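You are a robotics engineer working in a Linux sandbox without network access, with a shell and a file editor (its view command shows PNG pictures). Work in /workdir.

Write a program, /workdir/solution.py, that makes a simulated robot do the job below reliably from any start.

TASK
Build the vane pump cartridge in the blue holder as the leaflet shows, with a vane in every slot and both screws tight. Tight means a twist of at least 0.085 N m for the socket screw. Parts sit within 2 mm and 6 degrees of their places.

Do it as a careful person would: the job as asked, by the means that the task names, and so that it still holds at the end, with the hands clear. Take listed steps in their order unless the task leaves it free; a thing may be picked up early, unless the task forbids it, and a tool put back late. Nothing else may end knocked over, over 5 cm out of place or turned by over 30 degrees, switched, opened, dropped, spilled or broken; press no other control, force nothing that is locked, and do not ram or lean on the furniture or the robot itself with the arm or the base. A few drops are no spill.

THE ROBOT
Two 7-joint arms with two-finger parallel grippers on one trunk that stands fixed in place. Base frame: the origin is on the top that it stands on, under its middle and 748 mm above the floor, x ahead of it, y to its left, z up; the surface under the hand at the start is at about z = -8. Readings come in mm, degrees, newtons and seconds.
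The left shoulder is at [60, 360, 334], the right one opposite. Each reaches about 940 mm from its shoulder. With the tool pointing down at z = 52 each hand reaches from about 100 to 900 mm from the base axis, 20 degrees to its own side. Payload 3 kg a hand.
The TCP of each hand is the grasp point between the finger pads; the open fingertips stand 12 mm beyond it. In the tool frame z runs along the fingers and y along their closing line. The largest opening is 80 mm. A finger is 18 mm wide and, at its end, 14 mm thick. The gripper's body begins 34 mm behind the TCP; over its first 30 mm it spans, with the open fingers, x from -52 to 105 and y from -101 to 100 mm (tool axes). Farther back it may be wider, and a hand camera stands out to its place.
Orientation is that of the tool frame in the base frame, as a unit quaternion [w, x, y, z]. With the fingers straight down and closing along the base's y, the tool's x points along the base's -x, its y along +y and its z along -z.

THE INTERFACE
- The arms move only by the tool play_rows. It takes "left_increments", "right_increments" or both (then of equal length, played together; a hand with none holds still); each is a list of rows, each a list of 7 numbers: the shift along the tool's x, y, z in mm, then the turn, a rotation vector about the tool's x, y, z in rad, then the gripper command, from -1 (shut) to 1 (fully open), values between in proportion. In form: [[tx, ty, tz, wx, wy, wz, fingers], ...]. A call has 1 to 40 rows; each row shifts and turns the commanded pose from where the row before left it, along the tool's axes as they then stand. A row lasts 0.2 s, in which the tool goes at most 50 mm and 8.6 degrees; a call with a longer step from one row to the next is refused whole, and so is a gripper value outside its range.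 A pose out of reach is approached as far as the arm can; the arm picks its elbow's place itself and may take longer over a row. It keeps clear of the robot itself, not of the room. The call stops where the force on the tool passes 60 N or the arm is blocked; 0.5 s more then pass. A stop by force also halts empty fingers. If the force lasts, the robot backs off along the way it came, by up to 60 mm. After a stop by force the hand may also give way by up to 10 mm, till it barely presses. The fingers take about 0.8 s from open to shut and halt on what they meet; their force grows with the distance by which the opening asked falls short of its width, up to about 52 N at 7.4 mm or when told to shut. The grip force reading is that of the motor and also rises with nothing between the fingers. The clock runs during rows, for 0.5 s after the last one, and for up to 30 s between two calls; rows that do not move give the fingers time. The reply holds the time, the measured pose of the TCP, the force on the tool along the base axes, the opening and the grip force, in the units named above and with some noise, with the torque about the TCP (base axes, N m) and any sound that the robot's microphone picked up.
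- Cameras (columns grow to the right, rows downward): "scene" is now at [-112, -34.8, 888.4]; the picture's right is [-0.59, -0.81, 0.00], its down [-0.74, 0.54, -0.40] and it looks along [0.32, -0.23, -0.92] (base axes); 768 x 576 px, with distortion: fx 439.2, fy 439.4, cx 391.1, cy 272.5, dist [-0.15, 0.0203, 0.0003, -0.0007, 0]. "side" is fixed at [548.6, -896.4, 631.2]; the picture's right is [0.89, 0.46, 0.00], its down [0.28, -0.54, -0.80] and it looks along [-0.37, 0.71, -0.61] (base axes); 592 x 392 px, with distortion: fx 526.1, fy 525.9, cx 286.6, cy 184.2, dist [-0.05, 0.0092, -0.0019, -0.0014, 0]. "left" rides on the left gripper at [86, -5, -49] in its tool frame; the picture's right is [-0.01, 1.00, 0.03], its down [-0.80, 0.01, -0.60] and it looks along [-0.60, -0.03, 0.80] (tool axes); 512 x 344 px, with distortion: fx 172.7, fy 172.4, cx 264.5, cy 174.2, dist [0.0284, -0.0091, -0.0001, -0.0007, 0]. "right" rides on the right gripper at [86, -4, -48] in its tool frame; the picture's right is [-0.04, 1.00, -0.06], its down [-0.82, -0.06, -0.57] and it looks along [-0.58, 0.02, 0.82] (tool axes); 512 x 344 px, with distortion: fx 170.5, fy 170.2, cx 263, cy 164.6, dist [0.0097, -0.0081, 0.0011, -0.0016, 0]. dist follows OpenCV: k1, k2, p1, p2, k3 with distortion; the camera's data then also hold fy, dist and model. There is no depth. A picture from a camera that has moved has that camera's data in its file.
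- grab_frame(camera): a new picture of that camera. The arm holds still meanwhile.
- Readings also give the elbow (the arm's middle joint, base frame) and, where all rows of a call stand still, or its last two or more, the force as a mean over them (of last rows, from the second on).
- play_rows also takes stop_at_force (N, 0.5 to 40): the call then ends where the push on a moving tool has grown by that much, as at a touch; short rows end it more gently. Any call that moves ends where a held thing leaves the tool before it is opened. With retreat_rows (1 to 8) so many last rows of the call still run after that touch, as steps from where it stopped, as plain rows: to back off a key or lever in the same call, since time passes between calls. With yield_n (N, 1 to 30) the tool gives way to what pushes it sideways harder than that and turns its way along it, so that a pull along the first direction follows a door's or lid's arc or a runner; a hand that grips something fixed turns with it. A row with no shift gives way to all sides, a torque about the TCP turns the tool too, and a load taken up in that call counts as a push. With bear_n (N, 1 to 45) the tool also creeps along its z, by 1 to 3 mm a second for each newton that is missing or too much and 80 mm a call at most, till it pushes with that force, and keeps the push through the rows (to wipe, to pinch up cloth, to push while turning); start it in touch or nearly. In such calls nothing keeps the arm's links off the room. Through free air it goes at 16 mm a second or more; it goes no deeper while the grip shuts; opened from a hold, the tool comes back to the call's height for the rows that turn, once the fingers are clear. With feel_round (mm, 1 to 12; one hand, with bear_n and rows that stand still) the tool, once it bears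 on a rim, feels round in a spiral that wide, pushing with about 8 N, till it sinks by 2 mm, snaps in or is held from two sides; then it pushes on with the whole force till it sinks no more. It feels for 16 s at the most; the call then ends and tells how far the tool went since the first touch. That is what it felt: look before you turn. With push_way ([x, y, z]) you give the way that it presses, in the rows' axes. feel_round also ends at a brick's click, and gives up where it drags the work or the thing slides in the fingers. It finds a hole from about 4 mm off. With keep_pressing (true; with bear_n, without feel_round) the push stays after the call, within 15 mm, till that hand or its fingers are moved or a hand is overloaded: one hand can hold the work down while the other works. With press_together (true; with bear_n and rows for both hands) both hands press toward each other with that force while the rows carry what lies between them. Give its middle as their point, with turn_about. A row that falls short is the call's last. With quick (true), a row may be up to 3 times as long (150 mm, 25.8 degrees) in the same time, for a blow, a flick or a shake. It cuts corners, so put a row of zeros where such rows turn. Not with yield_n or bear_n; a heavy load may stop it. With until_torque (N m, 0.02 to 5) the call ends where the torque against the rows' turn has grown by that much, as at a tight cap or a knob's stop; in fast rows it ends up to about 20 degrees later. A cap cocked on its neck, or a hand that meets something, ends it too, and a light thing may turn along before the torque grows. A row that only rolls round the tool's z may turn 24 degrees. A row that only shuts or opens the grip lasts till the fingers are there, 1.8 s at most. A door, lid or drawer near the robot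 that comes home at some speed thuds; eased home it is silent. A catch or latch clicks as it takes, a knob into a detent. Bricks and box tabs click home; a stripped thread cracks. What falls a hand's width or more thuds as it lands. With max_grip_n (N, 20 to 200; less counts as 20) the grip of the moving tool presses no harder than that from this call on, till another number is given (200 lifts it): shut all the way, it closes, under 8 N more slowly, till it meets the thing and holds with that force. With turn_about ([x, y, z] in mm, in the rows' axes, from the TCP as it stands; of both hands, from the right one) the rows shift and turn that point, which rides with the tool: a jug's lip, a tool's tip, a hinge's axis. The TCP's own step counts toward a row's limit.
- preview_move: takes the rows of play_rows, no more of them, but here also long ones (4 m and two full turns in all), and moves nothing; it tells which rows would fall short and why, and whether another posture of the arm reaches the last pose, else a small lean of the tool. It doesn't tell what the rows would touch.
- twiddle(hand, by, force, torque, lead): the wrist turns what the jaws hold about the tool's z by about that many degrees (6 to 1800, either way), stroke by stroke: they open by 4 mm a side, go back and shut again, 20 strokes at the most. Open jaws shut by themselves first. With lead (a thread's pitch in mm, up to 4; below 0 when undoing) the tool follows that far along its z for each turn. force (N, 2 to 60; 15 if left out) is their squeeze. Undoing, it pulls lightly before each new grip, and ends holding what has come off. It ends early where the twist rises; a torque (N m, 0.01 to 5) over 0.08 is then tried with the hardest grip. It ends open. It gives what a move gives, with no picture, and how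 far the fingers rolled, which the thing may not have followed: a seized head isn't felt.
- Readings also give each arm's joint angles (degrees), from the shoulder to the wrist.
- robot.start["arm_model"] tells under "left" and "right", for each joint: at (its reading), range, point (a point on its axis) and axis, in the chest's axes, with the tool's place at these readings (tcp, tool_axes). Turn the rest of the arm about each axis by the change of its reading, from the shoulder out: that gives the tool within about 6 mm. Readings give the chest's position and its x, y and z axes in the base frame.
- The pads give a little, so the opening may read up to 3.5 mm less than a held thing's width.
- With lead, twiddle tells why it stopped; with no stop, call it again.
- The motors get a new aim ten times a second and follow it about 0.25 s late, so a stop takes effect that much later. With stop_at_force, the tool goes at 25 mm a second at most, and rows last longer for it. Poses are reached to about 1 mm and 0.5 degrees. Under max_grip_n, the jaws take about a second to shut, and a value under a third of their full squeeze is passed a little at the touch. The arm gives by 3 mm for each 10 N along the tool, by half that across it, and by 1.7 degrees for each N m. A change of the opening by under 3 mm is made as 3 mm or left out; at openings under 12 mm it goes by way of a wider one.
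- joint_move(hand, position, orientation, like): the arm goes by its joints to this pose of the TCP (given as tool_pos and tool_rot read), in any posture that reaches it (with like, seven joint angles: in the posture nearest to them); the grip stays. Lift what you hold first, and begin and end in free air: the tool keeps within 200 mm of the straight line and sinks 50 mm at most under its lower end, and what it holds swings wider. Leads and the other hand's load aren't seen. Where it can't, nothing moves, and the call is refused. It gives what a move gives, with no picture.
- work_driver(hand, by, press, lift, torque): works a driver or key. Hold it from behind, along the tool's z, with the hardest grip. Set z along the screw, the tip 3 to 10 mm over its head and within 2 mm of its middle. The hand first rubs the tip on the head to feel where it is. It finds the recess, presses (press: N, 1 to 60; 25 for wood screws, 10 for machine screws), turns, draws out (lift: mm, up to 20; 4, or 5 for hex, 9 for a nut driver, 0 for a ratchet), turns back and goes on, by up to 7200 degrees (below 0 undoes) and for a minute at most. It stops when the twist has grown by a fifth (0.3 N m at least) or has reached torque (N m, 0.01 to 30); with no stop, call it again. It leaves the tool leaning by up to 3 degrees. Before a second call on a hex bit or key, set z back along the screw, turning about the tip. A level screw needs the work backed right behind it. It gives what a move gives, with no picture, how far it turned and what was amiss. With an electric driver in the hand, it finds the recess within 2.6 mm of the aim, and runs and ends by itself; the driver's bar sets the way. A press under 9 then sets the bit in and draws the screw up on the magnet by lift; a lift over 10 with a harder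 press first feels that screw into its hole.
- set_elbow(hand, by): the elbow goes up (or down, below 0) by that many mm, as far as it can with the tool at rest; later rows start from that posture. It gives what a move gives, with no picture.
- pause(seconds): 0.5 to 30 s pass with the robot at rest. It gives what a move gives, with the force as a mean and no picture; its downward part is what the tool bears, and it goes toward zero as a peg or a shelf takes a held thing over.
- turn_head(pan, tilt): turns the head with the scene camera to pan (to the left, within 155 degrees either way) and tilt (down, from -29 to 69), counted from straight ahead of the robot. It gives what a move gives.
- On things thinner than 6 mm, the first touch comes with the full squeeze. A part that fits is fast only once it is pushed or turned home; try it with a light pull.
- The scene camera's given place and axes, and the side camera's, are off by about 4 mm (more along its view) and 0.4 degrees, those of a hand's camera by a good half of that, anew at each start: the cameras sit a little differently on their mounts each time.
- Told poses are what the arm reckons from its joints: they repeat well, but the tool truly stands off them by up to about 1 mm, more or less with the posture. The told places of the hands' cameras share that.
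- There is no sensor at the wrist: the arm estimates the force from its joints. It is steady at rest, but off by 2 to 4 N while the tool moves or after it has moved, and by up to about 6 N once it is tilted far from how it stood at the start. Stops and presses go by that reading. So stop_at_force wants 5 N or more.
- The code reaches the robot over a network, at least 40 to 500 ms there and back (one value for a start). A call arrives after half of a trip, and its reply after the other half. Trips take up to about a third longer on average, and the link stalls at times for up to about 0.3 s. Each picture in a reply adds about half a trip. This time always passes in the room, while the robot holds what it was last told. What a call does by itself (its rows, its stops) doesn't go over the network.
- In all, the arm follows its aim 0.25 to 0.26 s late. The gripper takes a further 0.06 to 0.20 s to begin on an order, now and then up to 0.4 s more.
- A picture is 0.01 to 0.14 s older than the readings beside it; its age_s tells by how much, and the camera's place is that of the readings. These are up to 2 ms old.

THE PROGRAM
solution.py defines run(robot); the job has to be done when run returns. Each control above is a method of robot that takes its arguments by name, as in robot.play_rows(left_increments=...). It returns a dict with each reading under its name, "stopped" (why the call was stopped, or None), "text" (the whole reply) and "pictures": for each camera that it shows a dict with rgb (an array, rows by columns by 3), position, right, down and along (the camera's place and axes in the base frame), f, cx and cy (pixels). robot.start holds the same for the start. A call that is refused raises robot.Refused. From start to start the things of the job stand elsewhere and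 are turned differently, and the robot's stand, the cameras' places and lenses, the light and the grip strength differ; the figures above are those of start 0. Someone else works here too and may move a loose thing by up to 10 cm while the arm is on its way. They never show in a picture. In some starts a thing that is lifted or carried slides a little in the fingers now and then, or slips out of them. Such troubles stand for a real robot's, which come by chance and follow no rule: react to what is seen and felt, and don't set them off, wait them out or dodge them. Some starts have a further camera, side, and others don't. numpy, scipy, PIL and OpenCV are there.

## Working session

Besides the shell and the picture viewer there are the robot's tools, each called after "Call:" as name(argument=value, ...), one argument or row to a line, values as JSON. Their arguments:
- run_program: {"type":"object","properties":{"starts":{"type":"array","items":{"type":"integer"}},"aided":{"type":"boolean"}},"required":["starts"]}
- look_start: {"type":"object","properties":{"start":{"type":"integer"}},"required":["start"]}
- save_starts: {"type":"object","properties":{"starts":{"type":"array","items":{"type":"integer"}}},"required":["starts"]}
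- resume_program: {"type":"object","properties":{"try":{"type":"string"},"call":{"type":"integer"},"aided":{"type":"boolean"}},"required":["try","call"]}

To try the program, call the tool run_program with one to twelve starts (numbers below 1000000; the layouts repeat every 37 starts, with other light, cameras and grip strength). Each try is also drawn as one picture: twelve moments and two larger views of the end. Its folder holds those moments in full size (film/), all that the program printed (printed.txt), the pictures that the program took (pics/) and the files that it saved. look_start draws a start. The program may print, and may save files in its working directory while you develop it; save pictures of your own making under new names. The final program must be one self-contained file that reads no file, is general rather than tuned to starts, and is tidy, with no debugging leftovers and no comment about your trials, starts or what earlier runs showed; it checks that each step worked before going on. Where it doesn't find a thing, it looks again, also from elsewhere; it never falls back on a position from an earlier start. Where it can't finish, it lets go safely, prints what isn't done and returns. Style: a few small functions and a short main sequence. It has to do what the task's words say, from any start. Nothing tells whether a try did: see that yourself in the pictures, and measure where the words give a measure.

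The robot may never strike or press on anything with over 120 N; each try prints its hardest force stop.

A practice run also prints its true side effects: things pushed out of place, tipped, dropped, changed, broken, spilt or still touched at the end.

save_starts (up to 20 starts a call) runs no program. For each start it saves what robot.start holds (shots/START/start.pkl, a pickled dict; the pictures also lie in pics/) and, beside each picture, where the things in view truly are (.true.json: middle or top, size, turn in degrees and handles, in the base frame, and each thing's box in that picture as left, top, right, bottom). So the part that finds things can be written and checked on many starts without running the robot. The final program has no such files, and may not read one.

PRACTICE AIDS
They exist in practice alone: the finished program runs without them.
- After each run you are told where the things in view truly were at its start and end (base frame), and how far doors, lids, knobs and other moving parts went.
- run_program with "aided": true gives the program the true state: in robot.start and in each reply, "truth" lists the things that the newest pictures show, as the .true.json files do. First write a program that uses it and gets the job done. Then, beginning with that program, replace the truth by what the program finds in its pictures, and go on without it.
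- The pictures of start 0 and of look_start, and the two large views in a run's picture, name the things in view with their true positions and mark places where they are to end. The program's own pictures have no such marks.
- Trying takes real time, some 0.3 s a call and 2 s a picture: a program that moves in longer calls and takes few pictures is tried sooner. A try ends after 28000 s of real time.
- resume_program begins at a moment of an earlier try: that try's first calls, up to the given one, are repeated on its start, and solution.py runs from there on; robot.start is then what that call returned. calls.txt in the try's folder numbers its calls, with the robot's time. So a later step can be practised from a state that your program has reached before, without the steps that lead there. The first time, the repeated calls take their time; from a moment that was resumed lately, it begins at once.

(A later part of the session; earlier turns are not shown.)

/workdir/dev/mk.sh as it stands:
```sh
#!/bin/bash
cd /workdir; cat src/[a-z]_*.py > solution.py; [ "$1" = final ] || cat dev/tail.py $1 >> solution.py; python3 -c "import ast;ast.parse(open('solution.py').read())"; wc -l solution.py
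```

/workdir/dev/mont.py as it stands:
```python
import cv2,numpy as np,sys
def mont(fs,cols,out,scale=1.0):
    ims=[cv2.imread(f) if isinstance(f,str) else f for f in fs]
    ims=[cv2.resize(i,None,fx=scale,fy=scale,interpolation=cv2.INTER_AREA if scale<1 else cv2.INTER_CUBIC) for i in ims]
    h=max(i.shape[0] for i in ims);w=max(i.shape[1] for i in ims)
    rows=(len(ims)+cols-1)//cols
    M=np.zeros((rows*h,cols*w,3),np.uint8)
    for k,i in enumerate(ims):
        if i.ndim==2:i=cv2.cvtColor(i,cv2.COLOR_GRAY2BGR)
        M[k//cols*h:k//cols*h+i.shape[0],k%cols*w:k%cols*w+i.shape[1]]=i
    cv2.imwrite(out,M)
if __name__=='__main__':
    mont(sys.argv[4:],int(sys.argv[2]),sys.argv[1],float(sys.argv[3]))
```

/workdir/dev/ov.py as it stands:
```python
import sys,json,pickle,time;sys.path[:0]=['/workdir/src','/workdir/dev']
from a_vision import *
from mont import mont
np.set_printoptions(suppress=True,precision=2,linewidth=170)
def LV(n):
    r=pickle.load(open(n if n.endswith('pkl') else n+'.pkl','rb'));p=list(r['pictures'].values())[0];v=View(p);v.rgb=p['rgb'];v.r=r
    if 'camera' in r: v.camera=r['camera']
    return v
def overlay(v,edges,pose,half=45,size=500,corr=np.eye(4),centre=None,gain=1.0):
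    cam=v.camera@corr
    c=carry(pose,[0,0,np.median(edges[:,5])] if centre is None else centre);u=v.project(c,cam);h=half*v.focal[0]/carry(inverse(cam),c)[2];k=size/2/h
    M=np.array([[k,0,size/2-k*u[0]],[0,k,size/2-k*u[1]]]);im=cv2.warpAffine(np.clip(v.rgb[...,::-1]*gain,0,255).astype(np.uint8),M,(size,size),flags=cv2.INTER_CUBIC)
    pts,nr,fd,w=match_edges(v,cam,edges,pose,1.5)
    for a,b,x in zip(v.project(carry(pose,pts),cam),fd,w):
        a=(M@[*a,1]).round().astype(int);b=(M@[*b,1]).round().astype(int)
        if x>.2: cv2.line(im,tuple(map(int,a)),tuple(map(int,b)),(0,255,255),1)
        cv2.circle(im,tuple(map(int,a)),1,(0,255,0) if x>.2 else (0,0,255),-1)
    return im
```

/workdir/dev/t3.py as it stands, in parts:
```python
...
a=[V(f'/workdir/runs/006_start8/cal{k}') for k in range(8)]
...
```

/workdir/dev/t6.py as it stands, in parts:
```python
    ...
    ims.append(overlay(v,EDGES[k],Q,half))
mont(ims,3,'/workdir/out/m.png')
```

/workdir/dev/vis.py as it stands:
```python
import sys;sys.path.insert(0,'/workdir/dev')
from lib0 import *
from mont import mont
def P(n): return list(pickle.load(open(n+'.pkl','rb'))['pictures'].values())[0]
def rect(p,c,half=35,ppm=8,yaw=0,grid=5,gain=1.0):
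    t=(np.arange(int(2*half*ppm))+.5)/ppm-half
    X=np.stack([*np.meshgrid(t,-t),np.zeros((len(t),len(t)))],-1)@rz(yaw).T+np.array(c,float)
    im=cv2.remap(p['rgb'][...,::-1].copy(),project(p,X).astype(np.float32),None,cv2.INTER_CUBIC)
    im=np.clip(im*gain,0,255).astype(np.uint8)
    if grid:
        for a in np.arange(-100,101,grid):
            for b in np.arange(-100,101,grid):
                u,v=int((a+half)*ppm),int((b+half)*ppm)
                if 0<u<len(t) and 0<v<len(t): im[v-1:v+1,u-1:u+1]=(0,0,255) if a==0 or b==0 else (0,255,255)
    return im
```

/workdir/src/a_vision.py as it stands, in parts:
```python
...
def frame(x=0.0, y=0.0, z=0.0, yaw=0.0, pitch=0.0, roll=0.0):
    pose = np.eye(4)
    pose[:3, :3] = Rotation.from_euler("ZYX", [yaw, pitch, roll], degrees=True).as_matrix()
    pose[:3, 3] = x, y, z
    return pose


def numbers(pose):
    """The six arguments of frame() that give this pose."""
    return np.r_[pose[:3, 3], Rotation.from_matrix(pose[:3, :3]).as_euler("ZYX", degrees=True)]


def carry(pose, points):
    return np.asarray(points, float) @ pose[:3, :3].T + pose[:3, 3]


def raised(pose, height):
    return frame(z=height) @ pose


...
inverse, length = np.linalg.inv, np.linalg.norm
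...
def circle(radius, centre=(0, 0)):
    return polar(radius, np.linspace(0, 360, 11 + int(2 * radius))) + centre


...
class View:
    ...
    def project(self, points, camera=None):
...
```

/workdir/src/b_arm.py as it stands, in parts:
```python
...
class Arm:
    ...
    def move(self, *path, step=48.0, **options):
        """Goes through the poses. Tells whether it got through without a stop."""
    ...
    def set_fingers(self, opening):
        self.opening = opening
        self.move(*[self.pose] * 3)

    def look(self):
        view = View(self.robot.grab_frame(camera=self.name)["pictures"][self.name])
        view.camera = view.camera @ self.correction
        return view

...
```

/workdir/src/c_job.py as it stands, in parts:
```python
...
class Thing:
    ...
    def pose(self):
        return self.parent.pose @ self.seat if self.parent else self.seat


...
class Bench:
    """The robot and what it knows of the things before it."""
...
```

Call:
run_program(
  starts=[19],
  aided=true,
)

```text
start 19: the program ran to its end; ended at 364 s after 258 calls; force stops 0; side effects: none; picture: runs/010_start19/film.png
truly, at the start (base frame, mm): notched port plate middle [453.0, 110.0, -1.0], turned -114.0 degrees; slotted rotor middle [211.0, -45.0, 3.0], turned -156.0 degrees; cam ring middle [421.0, 27.0, 4.0], turned -109.0 degrees; hubbed pressure plate middle [245.0, 118.0, 5.0], turned -92.0 degrees; vane middle [216.0, -122.0, 8.0], turned 160.0 degrees; vane middle [204.0, -156.0, 8.0], turned 160.0 degrees; vane middle [191.0, -190.0, 8.0], turned 160.0 degrees; vane middle [179.0, -224.0, 8.0], turned 160.0 degrees; vane middle [250.0, -135.0, 8.0], turned 160.0 degrees; vane middle [238.0, -168.0, 8.0], turned 160.0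 degrees; vane middle [225.0, -202.0, 8.0], turned 160.0 degrees; vane middle [213.0, -236.0, 8.0], turned -17.0 degrees; dowel pin middle [437.0, -113.0, 20.0], turned 45.0 degrees; dowel pin middle [426.0, -145.0, 20.0], turned 121.0 degrees; socket screw middle [414.0, -177.0, 22.0], turned 96.0 degrees; socket screw middle [403.0, -209.0, 22.0], turned -90.0 degrees
truly, at the end (base frame, mm): notched port plate middle [304.0, 24.0, 11.0], turned -86.0 degrees; slotted rotor middle [304.0, 24.0, 29.0], turned -88.0 degrees; cam ring middle [302.0, 22.0, 50.0], turned -86.0 degrees; hubbed pressure plate middle [245.0, 118.0, 5.0], turned -92.0 degrees; vane middle [216.0, -122.0, 8.0], turned 160.0 degrees; vane middle [204.0, -156.0, 8.0], turned 160.0 degrees; vane middle [191.0, -190.0, 8.0], turned 160.0 degrees; vane middle [179.0, -224.0, 8.0], turned 160.0 degrees; vane middle [250.0, -135.0, 8.0], turned 160.0 degrees; vane middle [238.0, -168.0, 8.0], turned 160.0 degrees; vane middle [225.0, -202.0, 8.0], turned 160.0 degrees; vane middle [213.0, -236.0, 8.0], turned -17.0 degrees; dowel pin middle [321.0, 6.0, 35.0], turned 123.0 degrees; dowel pin middle [284.0, 40.0, 36.0], turned 163.0 degrees; socket screw middle [414.0, -177.0, 22.0], turned 96.0 degrees; socket screw middle [402.0, -209.0, 22.0], turned -90.0 degrees
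alse [0.12 0.31 2.36 0.12 0.36 0.03] [ 3.2  1.6 -0.1]
#119#123plan dowel 1.39 right (False, 165, 60)
#127 locate pin block 0.4 0.9 [ 412.49 -181.36   -8.48 -109.67] moved [-0.82  1.78  0.52 -0.15]
 grasp True 4.2 [ 0.01 -0.36  0.08 -0.04  0.05 -0.1 ] [ 2.6  1.6 -0.4]
#138#142 mark holder 0.56 [0.34 0.25 2.14 0.03]
 mark port plate 0.73 [-0.89 -0.49 -0.3  -0.32]
 down 16 True [-0.02  1.01 15.48  0.08 -0.21  0.08] [ 2.9 -0.5  1.3]
 down 0 False [-0.65 -0.66 13.38 -0.29  0.15  0.06] [3.6 0.9 1.9]
#154  #155 play_rows {'the right tool went since the first touch': [0.8, -0.3, -5.4]}
 felt [-1.44 -0.99  7.98  0.8   0.07 -0.15] [-1.1  2.3  7.6]
#159plan dowel 1.42 right (False, 225, 0)
#163 locate pin block 0.6 0.71 [ 412.66 -180.92   -9.49 -109.67] moved [-0.47  0.01 -1.01  0.  ]
 grasp True 4.0 [-0.35 -0.92  0.49  0.25 -0.33  0.34] [0.3 0.5 0.1]
#173#177 mark holder 0.47 [-0.03 -0.4  -1.72  0.07]
 mark port plate 0.8 [0.95 0.85 1.75 1.8 ]
 down 16 True [ 0.29  0.58 15.74  0.02 -0.08 -0.21] [1.6 1.3 1.1]
 down 0 False [-0.46 -0.07 12.84  0.02 -0.54  0.2 ] [ 1.8 -0.4  3.1]
#189  #190 play_rows {'the right tool went since the first touch': [-0.4, 0.3, -4.8]}
 felt [ 0.24 -0.12  7.64 -0.85 -0.13  0.3 ] [ 2.4 -0.6 11.6]
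#194plan rotor 1.09 right (False, 45, 180)
#197 locate rotor 0.62 0.8 [210.08 -46.19  -8.07  23.83] moved [ 1.12 -1.23  0.93 -0.8 ]
 grasp True 36.5 [-0.1  -0.06 -0.43  0.39  0.32 -0.06] [2.  2.4 3.1]
#205#209 mark holder 0.56 [-0.03  0.09  0.92 -0.1 ]
 down 35 True [ 0.54 -0.21 34.9  -0.4   0.21 -0.08] [2.3 1.1 2. ]
 down 0 False [-0.31 -0.17  2.2  -0.03 -0.26 -0.02] [3.3 1.6 2.6]
#221#225plan cam ring 0.92 right (False, 345, 180)
#228 locate cam ring 0.65 0.75 [421.07  26.51  -9.2   70.78] moved [-0.95 -3.05 -0.2   1.19]
 grasp True 59.7 [-0.24  0.16  0.2   0.17  0.05 -0.1 ] [4.5 1.6 1.7]
#237#241 mark holder 0.54 [ 0.06 -0.13  0.52  0.08]
 mark port plate 0.44 [ 0.32 -0.5   0.99 -1.86]
 down 38 True [ 0.6  -0.39 39.91  0.09 -0.09 -0.07] [1.5 0.  3.1]
 down 0 False [-0.32  0.02 37.01  0.18 -0.2   0.43] [ 4.1  1.5 -2.9]
#253  #254 play_rows {'stopped': 'stopped in row 3 (right hand): it sank and bears again, or is held from two sides; the commanded pose is now the measured one', 'the right tool went since the first touch': [-3.2, -1.0, -5.6], 'stopped in row 3 (right hand)': 'it sank and bears again, or is held from two sides; the commanded pose is now the measured one'}
 felt [-1.36  1.94 30.81 -0.3  -0.05 -0.48] [1.2 0.8 0.2]
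#258calls 258 cpu 16
```

```bash
cd /workdir; grep -v "locate holder" runs/010_start19/printed.txt | sed -n '8,22p'; cut -c1-200 runs/010_start19/log.txt | sed -n '128,153p' | sed "s/play_rows {'right_increments'//"; cat > dev/vw.py <<'E'
from ov import *
d=sys.argv[1];import glob
d=glob.glob(f'/workdir/runs/{int(d):03d}_*')[0]
ims=[]
for n in sys.argv[2:]:
    v=LV(f'{d}/v{int(n):04d}');im=v.rgb[...,::-1].copy();h,w=im.shape[:2];im=im[:h*3//4,w//2-h*3//8:w//2+h*3//8];im=cv2.resize(im,(400,400),interpolation=cv2.INTER_CUBIC);cv2.putText(im,n,(3,20),0,.6,(0,255,255),2);ims.append(im)
mont(ims,4,'/workdir/out/m.png')
E
cd dev; python3 vw.py 10 $(ls ../runs/010_start19/v*.pkl | sed 's/.*v0*//;s/.pkl//' | sed -n '13,24p')
```

```text
#24touch [303.6   24.2   60.   165.07  -0.     0.  ] [3.8 1.6 3.2]
touch [306.8  -25.1   15.9   92.59  -0.33   0.32] [2.6 1.9 1.5]
touch [308.   -60.3    4.    92.75  -0.     0.16] [2.4 1.6 3.1]
calib right [304.51  24.13  -9.   -87.48   0.     0.  ] [ 0.26 -2.93  2.56 -0.2  -0.09 -0.05] 0.6728602146862112
#66touch [ 305.1    24.8    60.   -165.18   -0.14    0.21] [0.4 0.  1.5]
touch [300.9   74.4   16.   -85.79   0.01  -0.16] [-1.4  0.4  1.5]
touch [299.6  108.9    4.1  -86.19  -0.08  -0.08] [-0.7  0.7  1.9]
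calib left [304.55  24.46  -9.   -83.02   0.     0.  ] [-4.03 -2.36  1.2  -3.59  2.59 -0.51] 0.6956178474704507
plan port plate 5.5 right (False, 135, 0)
#90 locate port plate 0.8 0.81 [ 453.16  109.62   -9.54 -114.24] moved [-0.36  2.73 -0.54  1.14]
 grasp True 59.1 [ 0.03 -0.03  0.14 -0.02  0.09  0.13] [3.3 0.3 1.9]
#98#102 mark holder 0.64 [ 0.17  0.08 -1.   -4.54]
 down 49 True [ 0.28  0.87 49.56 -0.03 -0.24  0.27] [ 1.9 -0.4 -2.9]
 down 13 True [-0.34 -0.38 12.46 -0.03 -0.07 -0.41] [ 1.8  1.1 -1.7]
 down 0 False [0.12 0.31 2.36 0.12 0.36 0.03] [ 3.2  1.6 -0.1]
128 181.8 : 2} [435.8, -115.0, 57.6] [2.6, 0.0, 2.4] 16.1 [-20.3, 27.5, 45.4, 142.7, -49.7, 25.3, 12.9] {} 
129 182.7 : 1} [436.0, -113.7, 57.8] [3.3, -0.5, 1.1] 16.1 [-20.2, 27.6, 45.4, 142.5, -49.7, 25.5, 13.0] {} 
130 183.8 : 1} [436.7, -114.6, 56.5] [1.5, 0.2, 1.6] 16.1 [-20.1, 28.0, 45.4, 142.1, -49.0, 26.4, 12.9] {} 
131 184.7 : 1} [436.6, -114.5, 56.6] [1.8, -1.3, 1.0] 16.1 [-19.7, 27.7, 45.1, 142.2, -49.9, 25.9, 13.2] {} 
132 186.1 : 1, 'stop_at_force': 10} [435.8, -115.1, 39.6] [2.1, 2.4, 0.2] 16.1 [-16.8, 30.1, 41.2, 141.3, -53.5, 24.1, 16.2] {} 
133 187.0 : 1} [437.0, -113.7, 39.7] [2.8, 0.8, 1.6] 16.1 [-17.3, 30.6, 41.7, 140.9, -52.7, 24.8, 14.9] {} 
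134 187.9 : 1} [436.8, -114.7, 39.6] [3.0, 1.3, 0.7] 16.1 [-16.6, 30.2, 41.2, 141.1, -53.4, 24.7, 15.8] {} 
135 188.8 : 1} [435.7, -115.2, 39.6] [3.0, 0.6, 0.6] 16.1 [-16.8, 30.1, 41.1, 141.4, -53.4, 24.1, 16.2] {} 
136 189.8 : 1} [436.7, -114.6, 39.6] [2.9, 1.0, -0.7] 16.1 [-16.6, 30.2, 41.1, 141.1, -53.4, 24.5, 15.9] {} 
137 191.3 : 3} [436.7, -114.7, 39.6] [2.6, 1.6, -0.4] 4.2 [-16.6, 30.2, 41.1, 141.1, -53.4, 24.5, 15.9] {} 
138 None grab_frame {'camera': 'right'}     {'taken': ''} 
139 192.6 : 1} [435.9, -113.7, 82.4] [2.9, -0.5, 0.6] 4.2 [-24.2, 23.4, 50.9, 144.0, -42.8, 27.2, 8.4] {} 
140 None preview_move {'right_increments': 9}     {'every row is in reach': ''} every row is in reach
141 197.3 : 17} [288.9, 36.7, 102.2] [3.0, 1.4, 2.0] 4.2 [-7.7, 26.4, 61.8, 142.5, -46.2, 32.8, -44.9] {} 
142 None grab_frame {'camera': 'right'}     {'taken': ''} 
143 198.6 : 1} [322.3, 7.5, 102.6] [1.9, 3.4, -0.1] 4.2 [-14.4, 25.6, 62.7, 143.7, -45.1, 32.3, -51.1] {} 
144 199.5 : 1} [322.4, 6.6, 101.7] [2.4, 2.2, 0.3] 4.2 [-13.6, 25.2, 62.1, 143.6, -45.6, 32.6, -50.3] {} 
145 200.4 : 1} [322.8, 7.8, 100.8] [3.3, 2.5, 1.9] 4.2 [-13.8, 25.7, 62.0, 143.6, -45.6, 32.2, -50.6] {} 
146 201.4 : 1} [322.7, 6.5, 100.7] [3.2, 2.3, 1.3] 4.2 [-14.0, 25.6, 62.1, 143.7, -45.6, 32.1, -50.7] {} 
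147 202.3 : 1} [321.9, 6.5, 101.2] [3.8, 2.6, 1.0] 4.2 [-13.8, 25.2, 62.0, 143.9, -45.9, 31.8, -50.2] {} 
148 205.8 : 14, 'stop_at_force': 10} [321.7, 6.2, 60.4] [2.9, -0.5, 1.3] 4.2 [-5.1, 30.8, 51.3, 141.7, -54.4, 29.2, -44.5] {} 
149 206.7 : 1} [322.6, 7.6, 61.3] [3.0, 0.1, 0.8] 4.2 [-5.2, 30.8, 51.5, 141.5, -54.2, 29.3, -44.7] {} 
150 207.7 : 1} [322.9, 7.3, 61.0] [2.6, 0.2, -1.5] 4.2 [-4.5, 30.5, 51.1, 141.4, -54.5, 29.8, -44.2] {} 
151 208.6 : 1} [321.7, 6.1, 61.0] [2.7, 1.7, 2.7] 4.2 [-5.2, 30.6, 51.4, 141.8, -54.3, 29.1, -44.7] {} 
152 209.5 : 1} [322.7, 7.0, 60.9] [2.8, 2.1, 3.0] 4.2 [-5.1, 30.8, 51.3, 141.5, -54.2, 29.3, -44.8] {} 
153 210.8 : 6, 'stop_at_force': 10} [323.3, 7.0, 58.3] [3.6, 0.9, 1.9] 4.2 [-4.3, 31.0, 50.5, 141.3, -54.8, 29.2, -43.8] {'stopped': "stopped in row 3 (right hand): the fo
```

View /workdir/out/m.png

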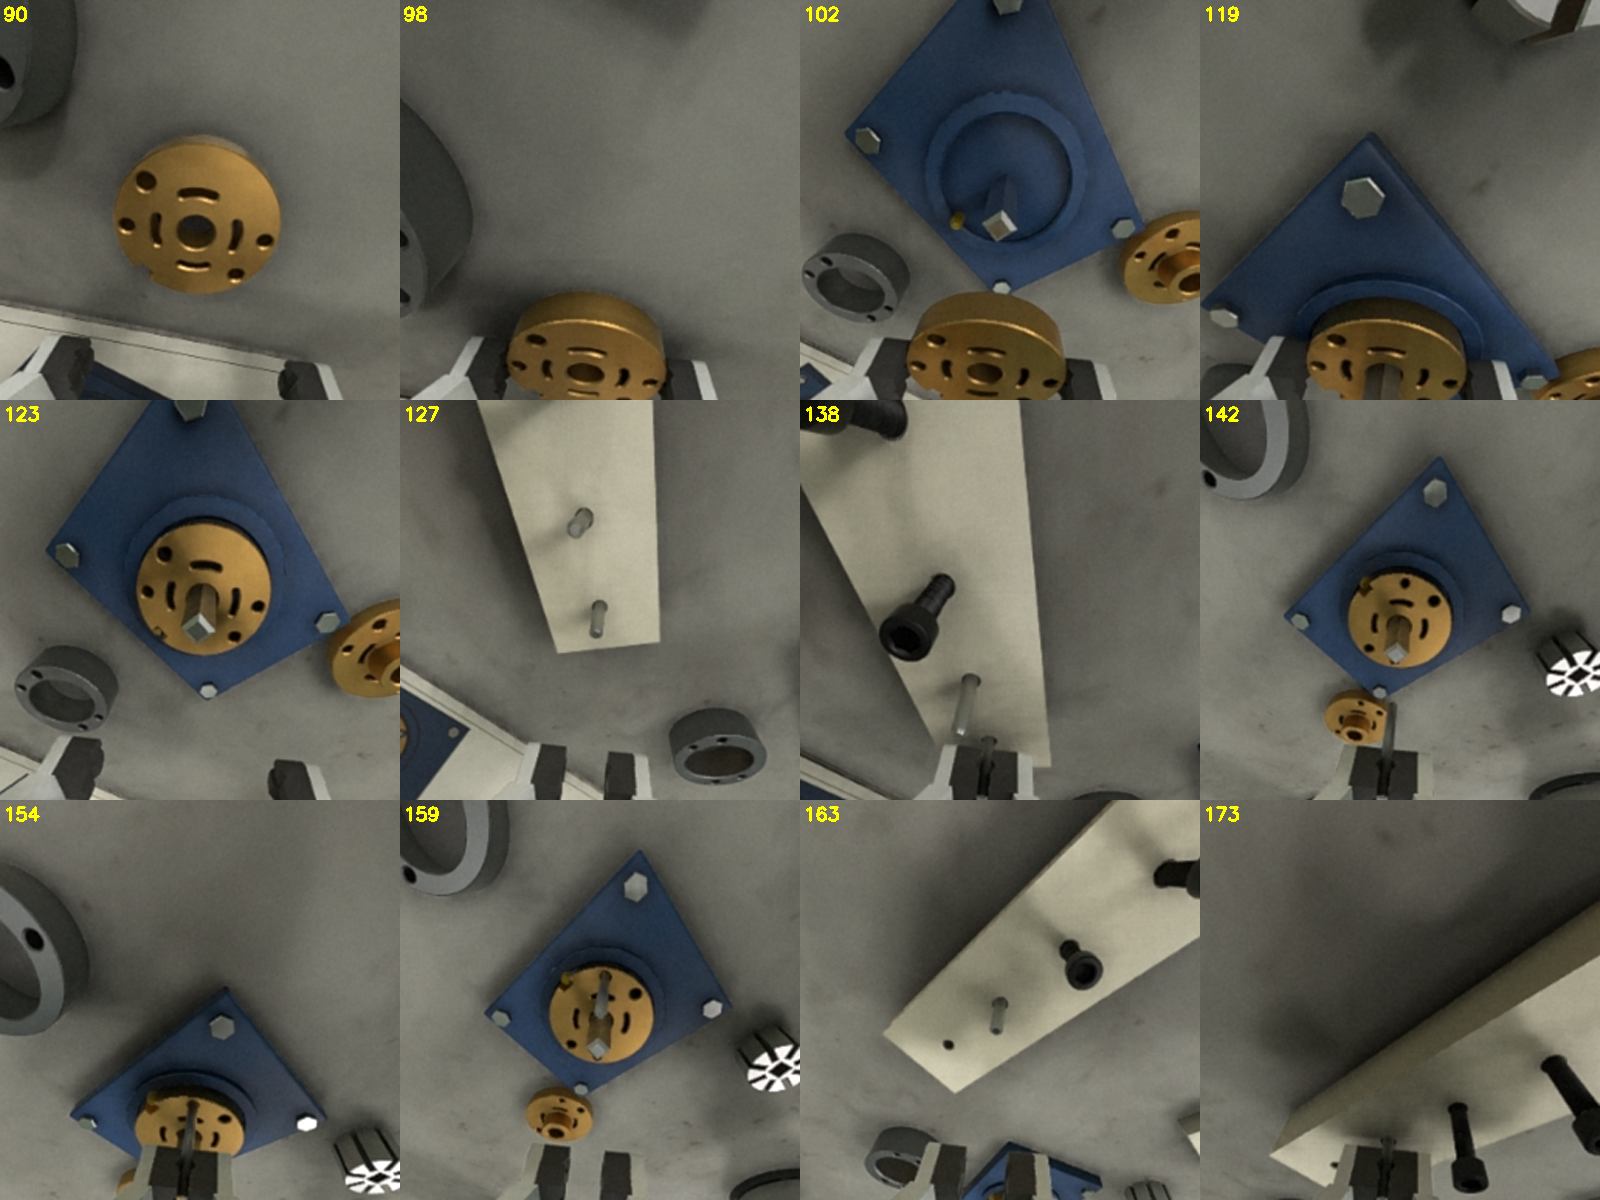

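```bash
cd /workdir
python3 - <<'E'
import json
print([a for a in json.load(open('shots/8/all.json')) if 'port' in a['name']])
E
ls runs/004_start0 runs/002_start1 out | head -70 | tr '\n' ' '; cat dev/t3.py | head -20; cat dev/t2.py; sed -n 1,80p dev/efit.py
```

```text
[{'name': 'notched port plate', 'centre': [381.0, 264.0, -2.0], 'size': [60.0, 59.0, 14.0], 'yaw': -24.0, 'tilt': 0, 'foot_top_z': [-9.0, 5.0]}]
out: a.png a.txt b.png b.txt c1a.txt c1b.txt cam.png hub.png m.png m2.png port.png rot.png  runs/002_start1: pics  runs/004_start0: calls.txt cam0.pkl film film.png hold0.pkl hub0.pkl leaf0.pkl leaf1.pkl leaf2.pkl leaf3.pkl leaf4.pkl leaf5.pkl leaf6.pkl leaf7.pkl leaf8.pkl leaf9.pkl pics printed.txt scene0.pkl solution.py from efit import *
def hm(d,i): return cam(d),pose(d),[(box(124,96,n=30),(1.,9.),'blue'),(circle(d['ri'],n=40),d['zr'],'dark'),(circle(d['ro'],n=40),d['zr'],'light'),(box(d['s'],d['s'],n=3),d['zs'],'bronze')]
x0=dict(zip(CAM,[0]*6),x=272,y=22,z=-9,a=-90,ri=31.5,ro=37.7,zr=15.5,s=9.5,zs=53.5)
R='/workdir/runs/005_start8/'
a=[V(f'/workdir/runs/006_start8/cal{k}') for k in range(8)]
b=[V(R+f'hold{k}') for k in range(6)]
d=efit(a+b,lambda d,i:(*hm(d,i)[:2],hm(d,i)[2][:1]),x0,CAM+POSE)
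d=efit(a+b,hm,d,CAM+POSE+'ri ro zr s zs'.split(),reaches=(2,1.5,1.5))
c=[V(R+f'holdL{k}') for k in range(6)]
e=efit(c,lambda d,i:(*hm(d,i)[:2],hm(d,i)[2][:1]),d,CAM+['x','y','a'])
e=efit(c,hm,e,CAM+['x','y','a'],reaches=(2,1.5,1.5))
pickle.dump((d,e),open('cal8.pkl','wb'))
def pol(r,a):return r*np.cos(np.radians(a)),r*np.sin(np.radians(a))
def holes(d):return [(cat(circle(d['rs'],pol(d['Rs'],0),16),circle(d['rs'],pol(d['Rs'],180),16),circle(d['rd'],pol(d['Rd'],d['ad']),16),circle(d['rd'],pol(d['Rd2'],d['ad2']),16)),d['zh'],'dark')]
H=dict(rs=3.2,Rs=25,rd=2.8,Rd=25,Rd2=25,ad=43,ad2=223)
def sub(nm):return [V(R+f'{nm}{k}') for k in range(4)]
def two(nm,m,x0,free):
    f=efit(sub(nm),m,x0,['x','y','a'],reaches=(4,2),quiet=True)
    efit(sub(nm),m,f,['x','y','a']+free,reaches=(3,2,1.5,1.5),show=f'/workdir/out/{nm}.png')
two('port',lambda d,i:(cam(d),pose(d),holes(d)+[(circle(d['R'],n=60),(1.,d['zt']),'bronze'),(circle(d['rb_']),d['zh'],'dark')]),dict(d,**H,x=381,y=264,a=-24,zh=13,R=30,zt=13,rb_=7),[*H,'zh','R','zt','rb_'])
from efit import *
def model(d,i): return cam(d),pose(d),[(box(d['w'],d['h'],n=30),(-d['t'],0.),'blue')]
x0=dict(zip(CAM,[0]*6),x=272,y=24,z=1,a=-90,w=124,h=96,t=8)
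F=POSE+['w','h','t']
a=[V(f'/workdir/runs/006_start8/cal{k}') for k in range(8)]
b=[V(f'/workdir/runs/005_start8/hold{k}') for k in range(6)]
d=efit(a+b,model,x0,CAM+F)
pickle.dump(d,open('cal8R.pkl','wb'))
def m2(d,i): return cam(d),pose(d),[(box(d['w'],d['h'],n=10),0.,'blue'),(box(d['w'],d['h'],n=10),-d['t'],'blue'),(circle(d['ri'],n=40),d['zr'],'any'),(circle(d['ro'],n=40),d['zr'],'any'),(box(d['s'],d['s'],n=3),d['zs'],'bronze'),(circle(d['rp'],(0,d['yp']),n=10),(3.,d['zp']),'bronze')]
d.update(ri=31,ro=38,zr=3,s=9,zs=40,rp=3,yp=29,zp=9)
d=efit(a+b,m2,d,'ri ro zr s zs rp yp zp'.split(),reaches=(3,2,1.5,1.5))
efit([a[0],a[3],a[6],a[4],b[0],b[2],b[4],b[3]],m2,d,['ro'],reaches=(1.5,),show='/workdir/out/m.png')
# parametric multi-view edge fit, for measuring geometry
import sys;sys.path.insert(0,'/workdir/dev')
from vis import *
from scipy import ndimage as ndi
from scipy.optimize import least_squares
def V(n):
    r=pickle.load(open(n+'.pkl','rb'));h,p=list(r['pictures'].items())[0]
    p=dict(p);st=pickle.load(open('/workdir/shots/%s/start.pkl'%n.split('_start')[1].split('/')[0],'rb'));p0=st['pictures'][h]
    C=lambda p:np.array([p['right'],p['down'],p['along']]).T
    R0=np.array(st['arm_model'][h]['tool_axes']).T
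    p['tR']=Rot.from_matrix(C(p)@C(p0).T@R0).as_matrix();p['tp']=p['position']-p['tR']@R0.T@(p0['position']-st[h+'_tool_pos'])
    f=p['rgb'].astype(np.float32);f=f/np.median(f[:230].reshape(-1,3),0)
    p['ch']=dict(blue=f[...,2]-f[...,0],bronze=f[...,0]-f[...,2],light=f.mean(2),dark=-f.mean(2),any=f.mean(2))
    return p
def fix(p,c):
    q=dict(p);q['position']=p['position']+p['tR']@c[:3]
    M=Rot.from_rotvec(p['tR']@np.radians(c[3:6])).as_matrix()
    for k in('right','down','along'):q[k]=M@p[k]
    return q
def circle(r,c=(0,0),n=24,ry=None):
    a=np.arange(n)*2*np.pi/n;ry=r if ry is None else ry
    N=np.c_[ry*np.cos(a),r*np.sin(a)]
    return np.c_[c[0]+r*np.cos(a),c[1]+ry*np.sin(a)],N/np.linalg.norm(N,axis=1)[:,None]
def line(a,b,n=8,m=.1):
    a=np.array(a,float);b=np.array(b,float);t=np.linspace(m,1-m,n)[:,None];d=(b-a)/np.linalg.norm(b-a)
    return a+(b-a)*t,np.tile([d[1],-d[0]],(n,1))
def cat(*o): return np.vstack([a for a,b in o]),np.vstack([b for a,b in o])
def box(w,h,c=(0,0),n=12,m=.08):
    k=np.array([[-1,-1],[1,-1],[1,1],[-1,1]])*[w/2,h/2]+c
    return cat(*[line(k[i],k[(i+1)%4],n,m) for i in range(4)])
def turn(o,a): M=rz(a)[:2,:2];return o[0]@M.T,o[1]@M.T
def place(q,o,z,pose):
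    """z: number or (foot,top) for a silhouette"""
    M=rz(pose[3]);X=np.c_[o[0],np.zeros(len(o[0]))]@M.T+pose[:3];N=np.c_[o[1],np.zeros(len(X))]@M.T
    face=((q['position']-X)*N).sum(1)>0
    X[:,2]+=np.where(face,z[0],z[1]) if isinstance(z,tuple) else z
    uv=project(q,X);t=project(q,X+np.cross([0,0,.1],N))-uv;n=np.c_[t[:,1],-t[:,0]];n/=np.linalg.norm(n,axis=1)[:,None]
    n*=np.sign(((project(q,X+.1*N)-uv)*n).sum(1))[:,None]
    return uv,n
def search(img,uv,n,reach,anyp):
    t=np.arange(-reach-2,reach+2.01,.25)
    tang=np.c_[-n[:,1],n[:,0]]
    S=uv[:,None,None]+t[None,:,None,None]*n[:,None,None]+np.array([-.7,0,.7])[None,None,:,None]*tang[:,None,None]
    prof=ndi.map_coordinates(img,[S[...,1],S[...,0]],order=1,mode='nearest').mean(2)
    g=-ndi.gaussian_filter1d(prof,2,axis=1,order=1,mode='nearest')*4
    if anyp:g=abs(g)
    pk=(g[:,1:-1]>=g[:,:-2])&(g[:,1:-1]>g[:,2:])&(abs(t[1:-1])<=reach)
    sc=np.where(pk,g[:,1:-1]*np.exp(-.5*(t[1:-1]/reach)**2),0);i=sc.argmax(1)+1;r=np.arange(len(uv))
    a,b,c=g[r,i-1],g[r,i],g[r,i+1]
    off=t[i]+.25*np.clip(.5*(a-c)/(a-2*b+c-1e-9),-1,1)
    ok=(sc.max(1)>0)&(uv[:,0]>3)&(uv[:,1]>3)&(uv[:,0]<508)&(uv[:,1]<300)
    return off,np.where(ok,b/(abs(b)+.04),0)
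def efit(views,model,x0,free,reaches=(10,6,3,2,1.5),show=None,prior=None,quiet=False):
    """model(d,i)->(cam6,pose,[(outline,z,channel)])"""
    d=dict(x0)
    def geo(d):
        out=[]
        for i,p in enumerate(views):
            c,pose,es=model(d,i);q=fix(p,np.array(c))
            out+=[(i,ch,*place(q,o,z,np.array(pose))) for o,z,ch in es]
        return out
    for reach in reaches:
        G=geo(d);T=[];W=[];N=[]
        for i,ch,uv,n in G:
            off,w=search(views[i]['ch'][ch],uv,n,reach,ch=='any');T.append(uv+n*off[:,None]);W.append(w);N.append(n)
        Ts=T;Ws=W;T=np.vstack(T);W=np.concatenate(W);N=np.vstack(N)
        def res(x):
            e={**d,**dict(zip(free,x))}
            return np.r_[W*((np.vstack([g[2] for g in geo(e)])-T)*N).sum(1),.02*(x-[x0[k] for k in free])]
        s=least_squares(res,[d[k] for k in free],loss='cauchy',f_scale=reach/6,diff_step=None)
        d.update(zip(free,s.x))
    if not quiet:print(' '.join(f'{k}={d[k]:.2f}' for k in free),'| med res',np.median(abs(s.fun[:len(W)][W>.3]/W[W>.3])).round(3),'n',(W>.3).sum(),len(W))
    if show:
        ims=[];G=geo(d)
        for i,p in enumerate(views):
            U=np.vstack([g[2] for g in G if g[0]==i]);c=(U.max(0)+U.min(0))/2;k=440/((U.max(0)-U.min(0)).max()+16)
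            A=np.array([[k,0,220-k*c[0]],[0,k,220-k*c[1]]]);im=cv2.warpAffine(p['rgb'][...,::-1].copy(),A,(440,440),flags=cv2.INTER_CUBIC)
            im=np.clip(im*1.4,0,255).astype(np.uint8)
            for u in U:cv2.circle(im,tuple(np.round((u*k+A[:,2])*16).astype(int)),14,(0,0,255),-1,cv2.LINE_AA,4)
            ims.append(im)
```

```bash
cd /workdir/dev && cat > t7.py <<'E'
from ov import *
ims=[]
def face(v,x,half=(34,30),zc=-5,ppm=7):
    y=np.arange(half[0],-half[0],-1/ppm);z=np.arange(zc+half[1],zc-half[1],-1/ppm)
    G=np.stack([np.full((len(z),len(y)),x),*np.meshgrid(y,z)],-1)
    im=cv2.remap(v.rgb[...,::-1].copy(),v.project(carry(v.r['hand'],G)).astype(np.float32),None,cv2.INTER_CUBIC)
    im=np.clip(im*1.4,0,255).astype(np.uint8)
    for a in range(-30,31,5):
        for b in range(-60,31,5):
            cv2.circle(im,(int((half[0]-a)*ppm),int((zc+half[1]-b)*ppm)),1,(0,0,255) if a==0 or b==0 else (0,255,255),-1)
    return im
if __name__=='__main__':
    for n in (24,66,127,142,177,209): ims.append(face(LV(f'../runs/010_start19/v{n:04d}'),-9))
    mont(ims,3,'../out/m.png')
    ims=[LV(f'../runs/004_start0/leaf{i}').rgb[...,::-1] for i in (1,3,6,8)]
    mont(ims,2,'../out/m2.png',1.5)
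E
python3 t7.py
```

```text
(no output)
```

View /workdir/out/m.png

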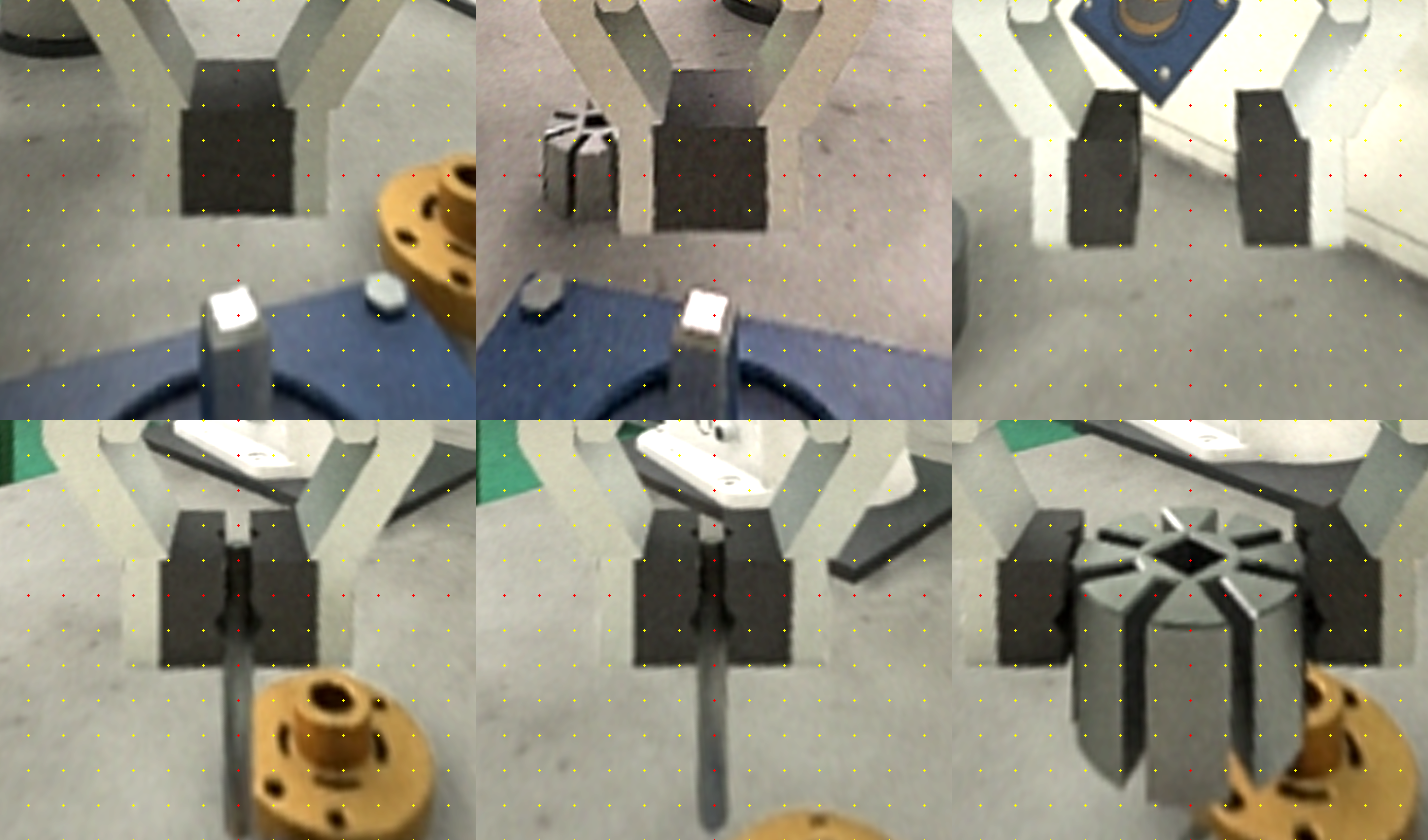

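View /workdir/out/m2.png

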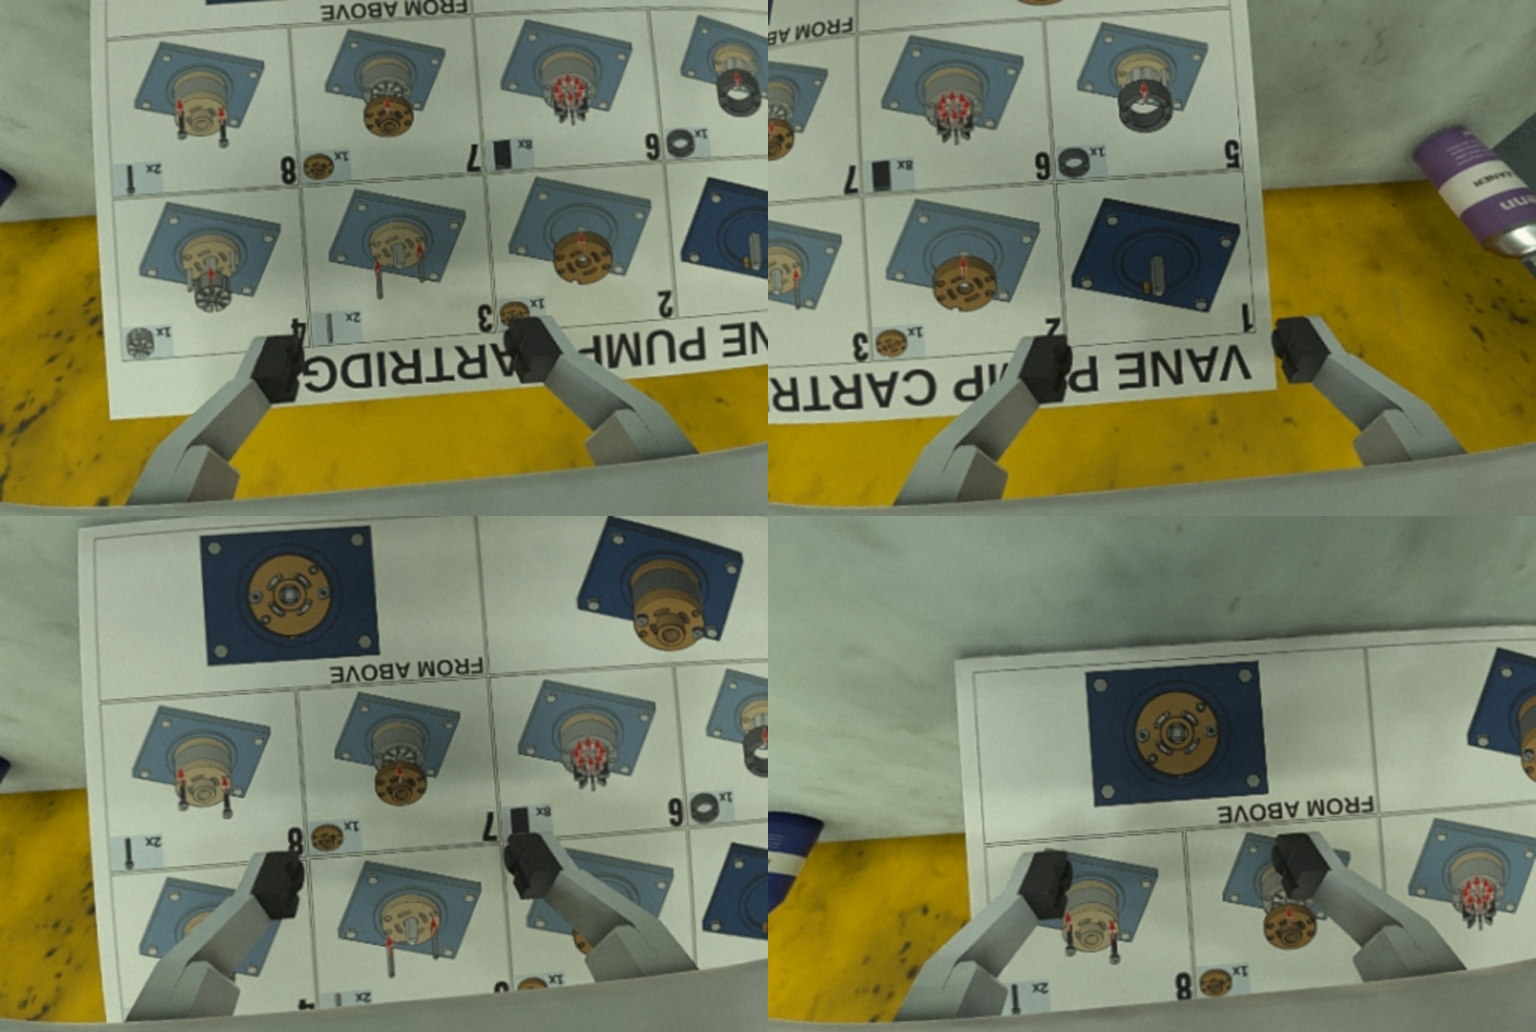

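```bash
cd /workdir && cat > dev/x1.py <<'E'
def _run(robot):
    b=Bench(robot);A=b.right;A.opening=0
    A.move(*[A.pose]*3,bear_n=10,feel_round=3);print(numbers(A.pose),A.force)
    for f in (15,20,28,36,45):
        A.move(*[A.pose]*6,bear_n=f);print(f,numbers(A.pose),A.force,A.width,robot.last['text'][-200:] if f==15 else '')
    A.look();print([t for t in robot.truth if 'dowel' in t['name']])
    A.set_fingers(16);A.move(raised(A.pose,50));A.move(A.pose@frame(46));A.look();print([t for t in robot.truth if 'dowel' in t['name']])
    rng=np.random.default_rng(0)
    P0=frame(*numbers(raised(A.pose,60))[:4])
    for gain in (1,.6,1,.6,1,.6):
        P=P0@frame(*rng.uniform(-30,30,2),0,rng.uniform(-40,40))
        A.move(P@frame(46,0,25));A.move(P@frame(0,0,25),P);o=[]
        for k in range(6):
            e=(P-A.pose)[:3,3];o.append('%.1f,%.1f,%.1f'%tuple(e))
            if k<5:A.move(frame(*gain*e)@A.pose)
        print(gain,*o,numbers(inverse(P)@A.pose)[3:],sep=' | ')
E
dev/mk.sh dev/x1.py
```

```text
730 solution.py
```

Call:
resume_program(
  try="010_start19",
  call=154,
  aided=true,
)

```text
start 19: the program ran to its end; ended at 289 s after 53 calls; force stops 0; side effects: none; picture: runs/011_start19/film.png
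truly, at the start (base frame, mm): notched port plate middle [453.0, 110.0, -1.0], turned -114.0 degrees; slotted rotor middle [211.0, -45.0, 3.0], turned -156.0 degrees; cam ring middle [421.0, 27.0, 4.0], turned -109.0 degrees; hubbed pressure plate middle [245.0, 118.0, 5.0], turned -92.0 degrees; vane middle [216.0, -122.0, 8.0], turned 160.0 degrees; vane middle [204.0, -156.0, 8.0], turned 160.0 degrees; vane middle [191.0, -190.0, 8.0], turned 160.0 degrees; vane middle [179.0, -224.0, 8.0], turned 160.0 degrees; vane middle [250.0, -135.0, 8.0], turned 160.0 degrees; vane middle [238.0, -168.0, 8.0], turned 160.0 degrees; vane middle [225.0, -202.0, 8.0], turned 160.0 degrees; vane middle [213.0, -236.0, 8.0], turned -17.0 degrees; dowel pin middle [437.0, -113.0, 20.0], turned 45.0 degrees; dowel pin middle [426.0, -145.0, 20.0], turned 121.0 degrees; socket screw middle [414.0, -177.0, 22.0], turned 96.0 degrees; socket screw middle [403.0, -209.0, 22.0], turned -90.0 degrees
truly, at the end (base frame, mm): notched port plate middle [304.0, 25.0, 11.0], turned -88.0 degrees; slotted rotor middle [211.0, -45.0, 3.0], turned -156.0 degrees; cam ring middle [421.0, 27.0, 4.0], turned -109.0 degrees; hubbed pressure plate middle [245.0, 118.0, 5.0], turned -92.0 degrees; vane middle [216.0, -122.0, 8.0], turned 160.0 degrees; vane middle [204.0, -156.0, 8.0], turned 160.0 degrees; vane middle [191.0, -190.0, 8.0], turned 160.0 degrees; vane middle [179.0, -224.0, 8.0], turned 160.0 degrees; vane middle [250.0, -135.0, 8.0], turned 160.0 degrees; vane middle [238.0, -168.0, 8.0], turned 160.0 degrees; vane middle [225.0, -202.0, 8.0], turned 160.0 degrees; vane middle [213.0, -236.0, 8.0], turned -17.0 degrees; dowel pin middle [323.0, 7.0, 27.0], turned 123.0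 degrees; dowel pin middle [425.0, -145.0, 20.0], turned 121.0 degrees; socket screw middle [414.0, -177.0, 22.0], turned 96.0 degrees; socket screw middle [403.0, -209.0, 22.0], turned -90.0 degrees
  #1 play_rows {'the right tool went since the first touch': [-1.0, -2.7, -5.5]}
[322.     4.4   52.4  138.06   0.01  -0.62] [ 1.9  7.7 10.1]
15 [322.3    4.4   52.   137.04  -0.17  -0.43] [ 2.2  4.8 16.1] 4.2 right joints allow a turn about the tool's z of: [250.0, -170.0]
chest position: [-0.0, -0.1, 334.1]
chest axes: [[1.0, 0.0, 0.0002], [0.0, 1.0, 0.0], [-0.0002, 0.0, 1.0]]
head pan, tilt: [-0.1, 68.7]
20 [322.4    4.5   52.   137.04  -0.17  -0.43] [ 2.1  3.5 19.4] 4.2 
28 [322.6    4.6   51.8  137.08  -0.17  -0.43] [ 0.9  1.3 28.9] 4.2 
36 [322.9    4.8   48.6  137.04  -0.17  -0.43] [-0.2 -1.1 35.3] 4.2 
45 [323.2    5.1   43.2  137.19  -0.21  -0.53] [-1.4 -0.6 45.2] 4.4 
#7[{'name': 'dowel pin', 'centre': [322.0, 6.0, 27.0], 'size': [5.0, 5.0, 46.0], 'yaw': 123.0, 'tilt': 1, 'foot_top_z': [4.0, 50.0]}, {'name': 'dowel pin', 'centre': [425.0, -145.0, 20.0], 'size': [5.0, 5.0, 46.0], 'yaw': 121.0, 'tilt': 0, 'foot_top_z': [-3.0, 43.0]}]
#11[{'name': 'dowel pin', 'centre': [323.0, 7.0, 27.0], 'size': [5.0, 5.0, 46.0], 'yaw': 123.0, 'tilt': 1, 'foot_top_z': [4.0, 50.0]}, {'name': 'dowel pin', 'centre': [425.0, -145.0, 20.0], 'size': [5.0, 5.0, 46.0], 'yaw': 121.0, 'tilt': 0, 'foot_top_z': [-3.0, 43.0]}]
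1 | -0.6,-0.1,-0.7 | 0.9,-0.0,0.9 | -0.4,0.2,-0.3 | -0.3,0.2,-0.3 | -0.3,0.2,-0.3 | -0.3,-0.0,0.8 | [-0.19  0.24  0.1 ]
0.6 | -0.5,0.9,-0.4 | -0.4,-0.2,-0.4 | -0.4,-0.3,0.7 | 0.7,-0.2,-0.4 | -0.5,-0.3,-0.4 | -0.3,0.9,0.6 | [-0.26  0.    0.  ]
1 | -0.9,-0.1,0.6 | -0.0,-0.3,-0.3 | 0.1,-0.4,-0.3 | 0.5,0.8,-0.5 | 0.2,-0.5,0.4 | -0.0,0.4,0.5 | [ 0.21 -0.19 -0.18]
0.6 | 0.3,0.5,0.6 | 0.0,0.6,-0.2 | 0.2,-0.6,-0.2 | 0.2,-0.6,-0.2 | -1.0,0.4,-0.2 | 0.2,0.4,-0.1 | [ 0.02 -0.16 -0.01]
1 | -0.3,0.5,-0.5 | -0.2,-0.5,-0.5 | 0.8,0.6,0.7 | -0.2,-0.7,-0.3 | -0.1,0.4,-0.4 | -0.0,0.3,0.7 | [ 0.1  -0.22  0.05]
0.6 | 0.6,0.3,-0.2 | 0.5,0.6,0.0 | 0.7,-0.3,0.0 | 0.2,0.1,0.1 | 0.1,0.1,0.1 | 0.1,0.1,0.1 | [-0.12  0.15  0.07]
calls 53 cpu 0
```

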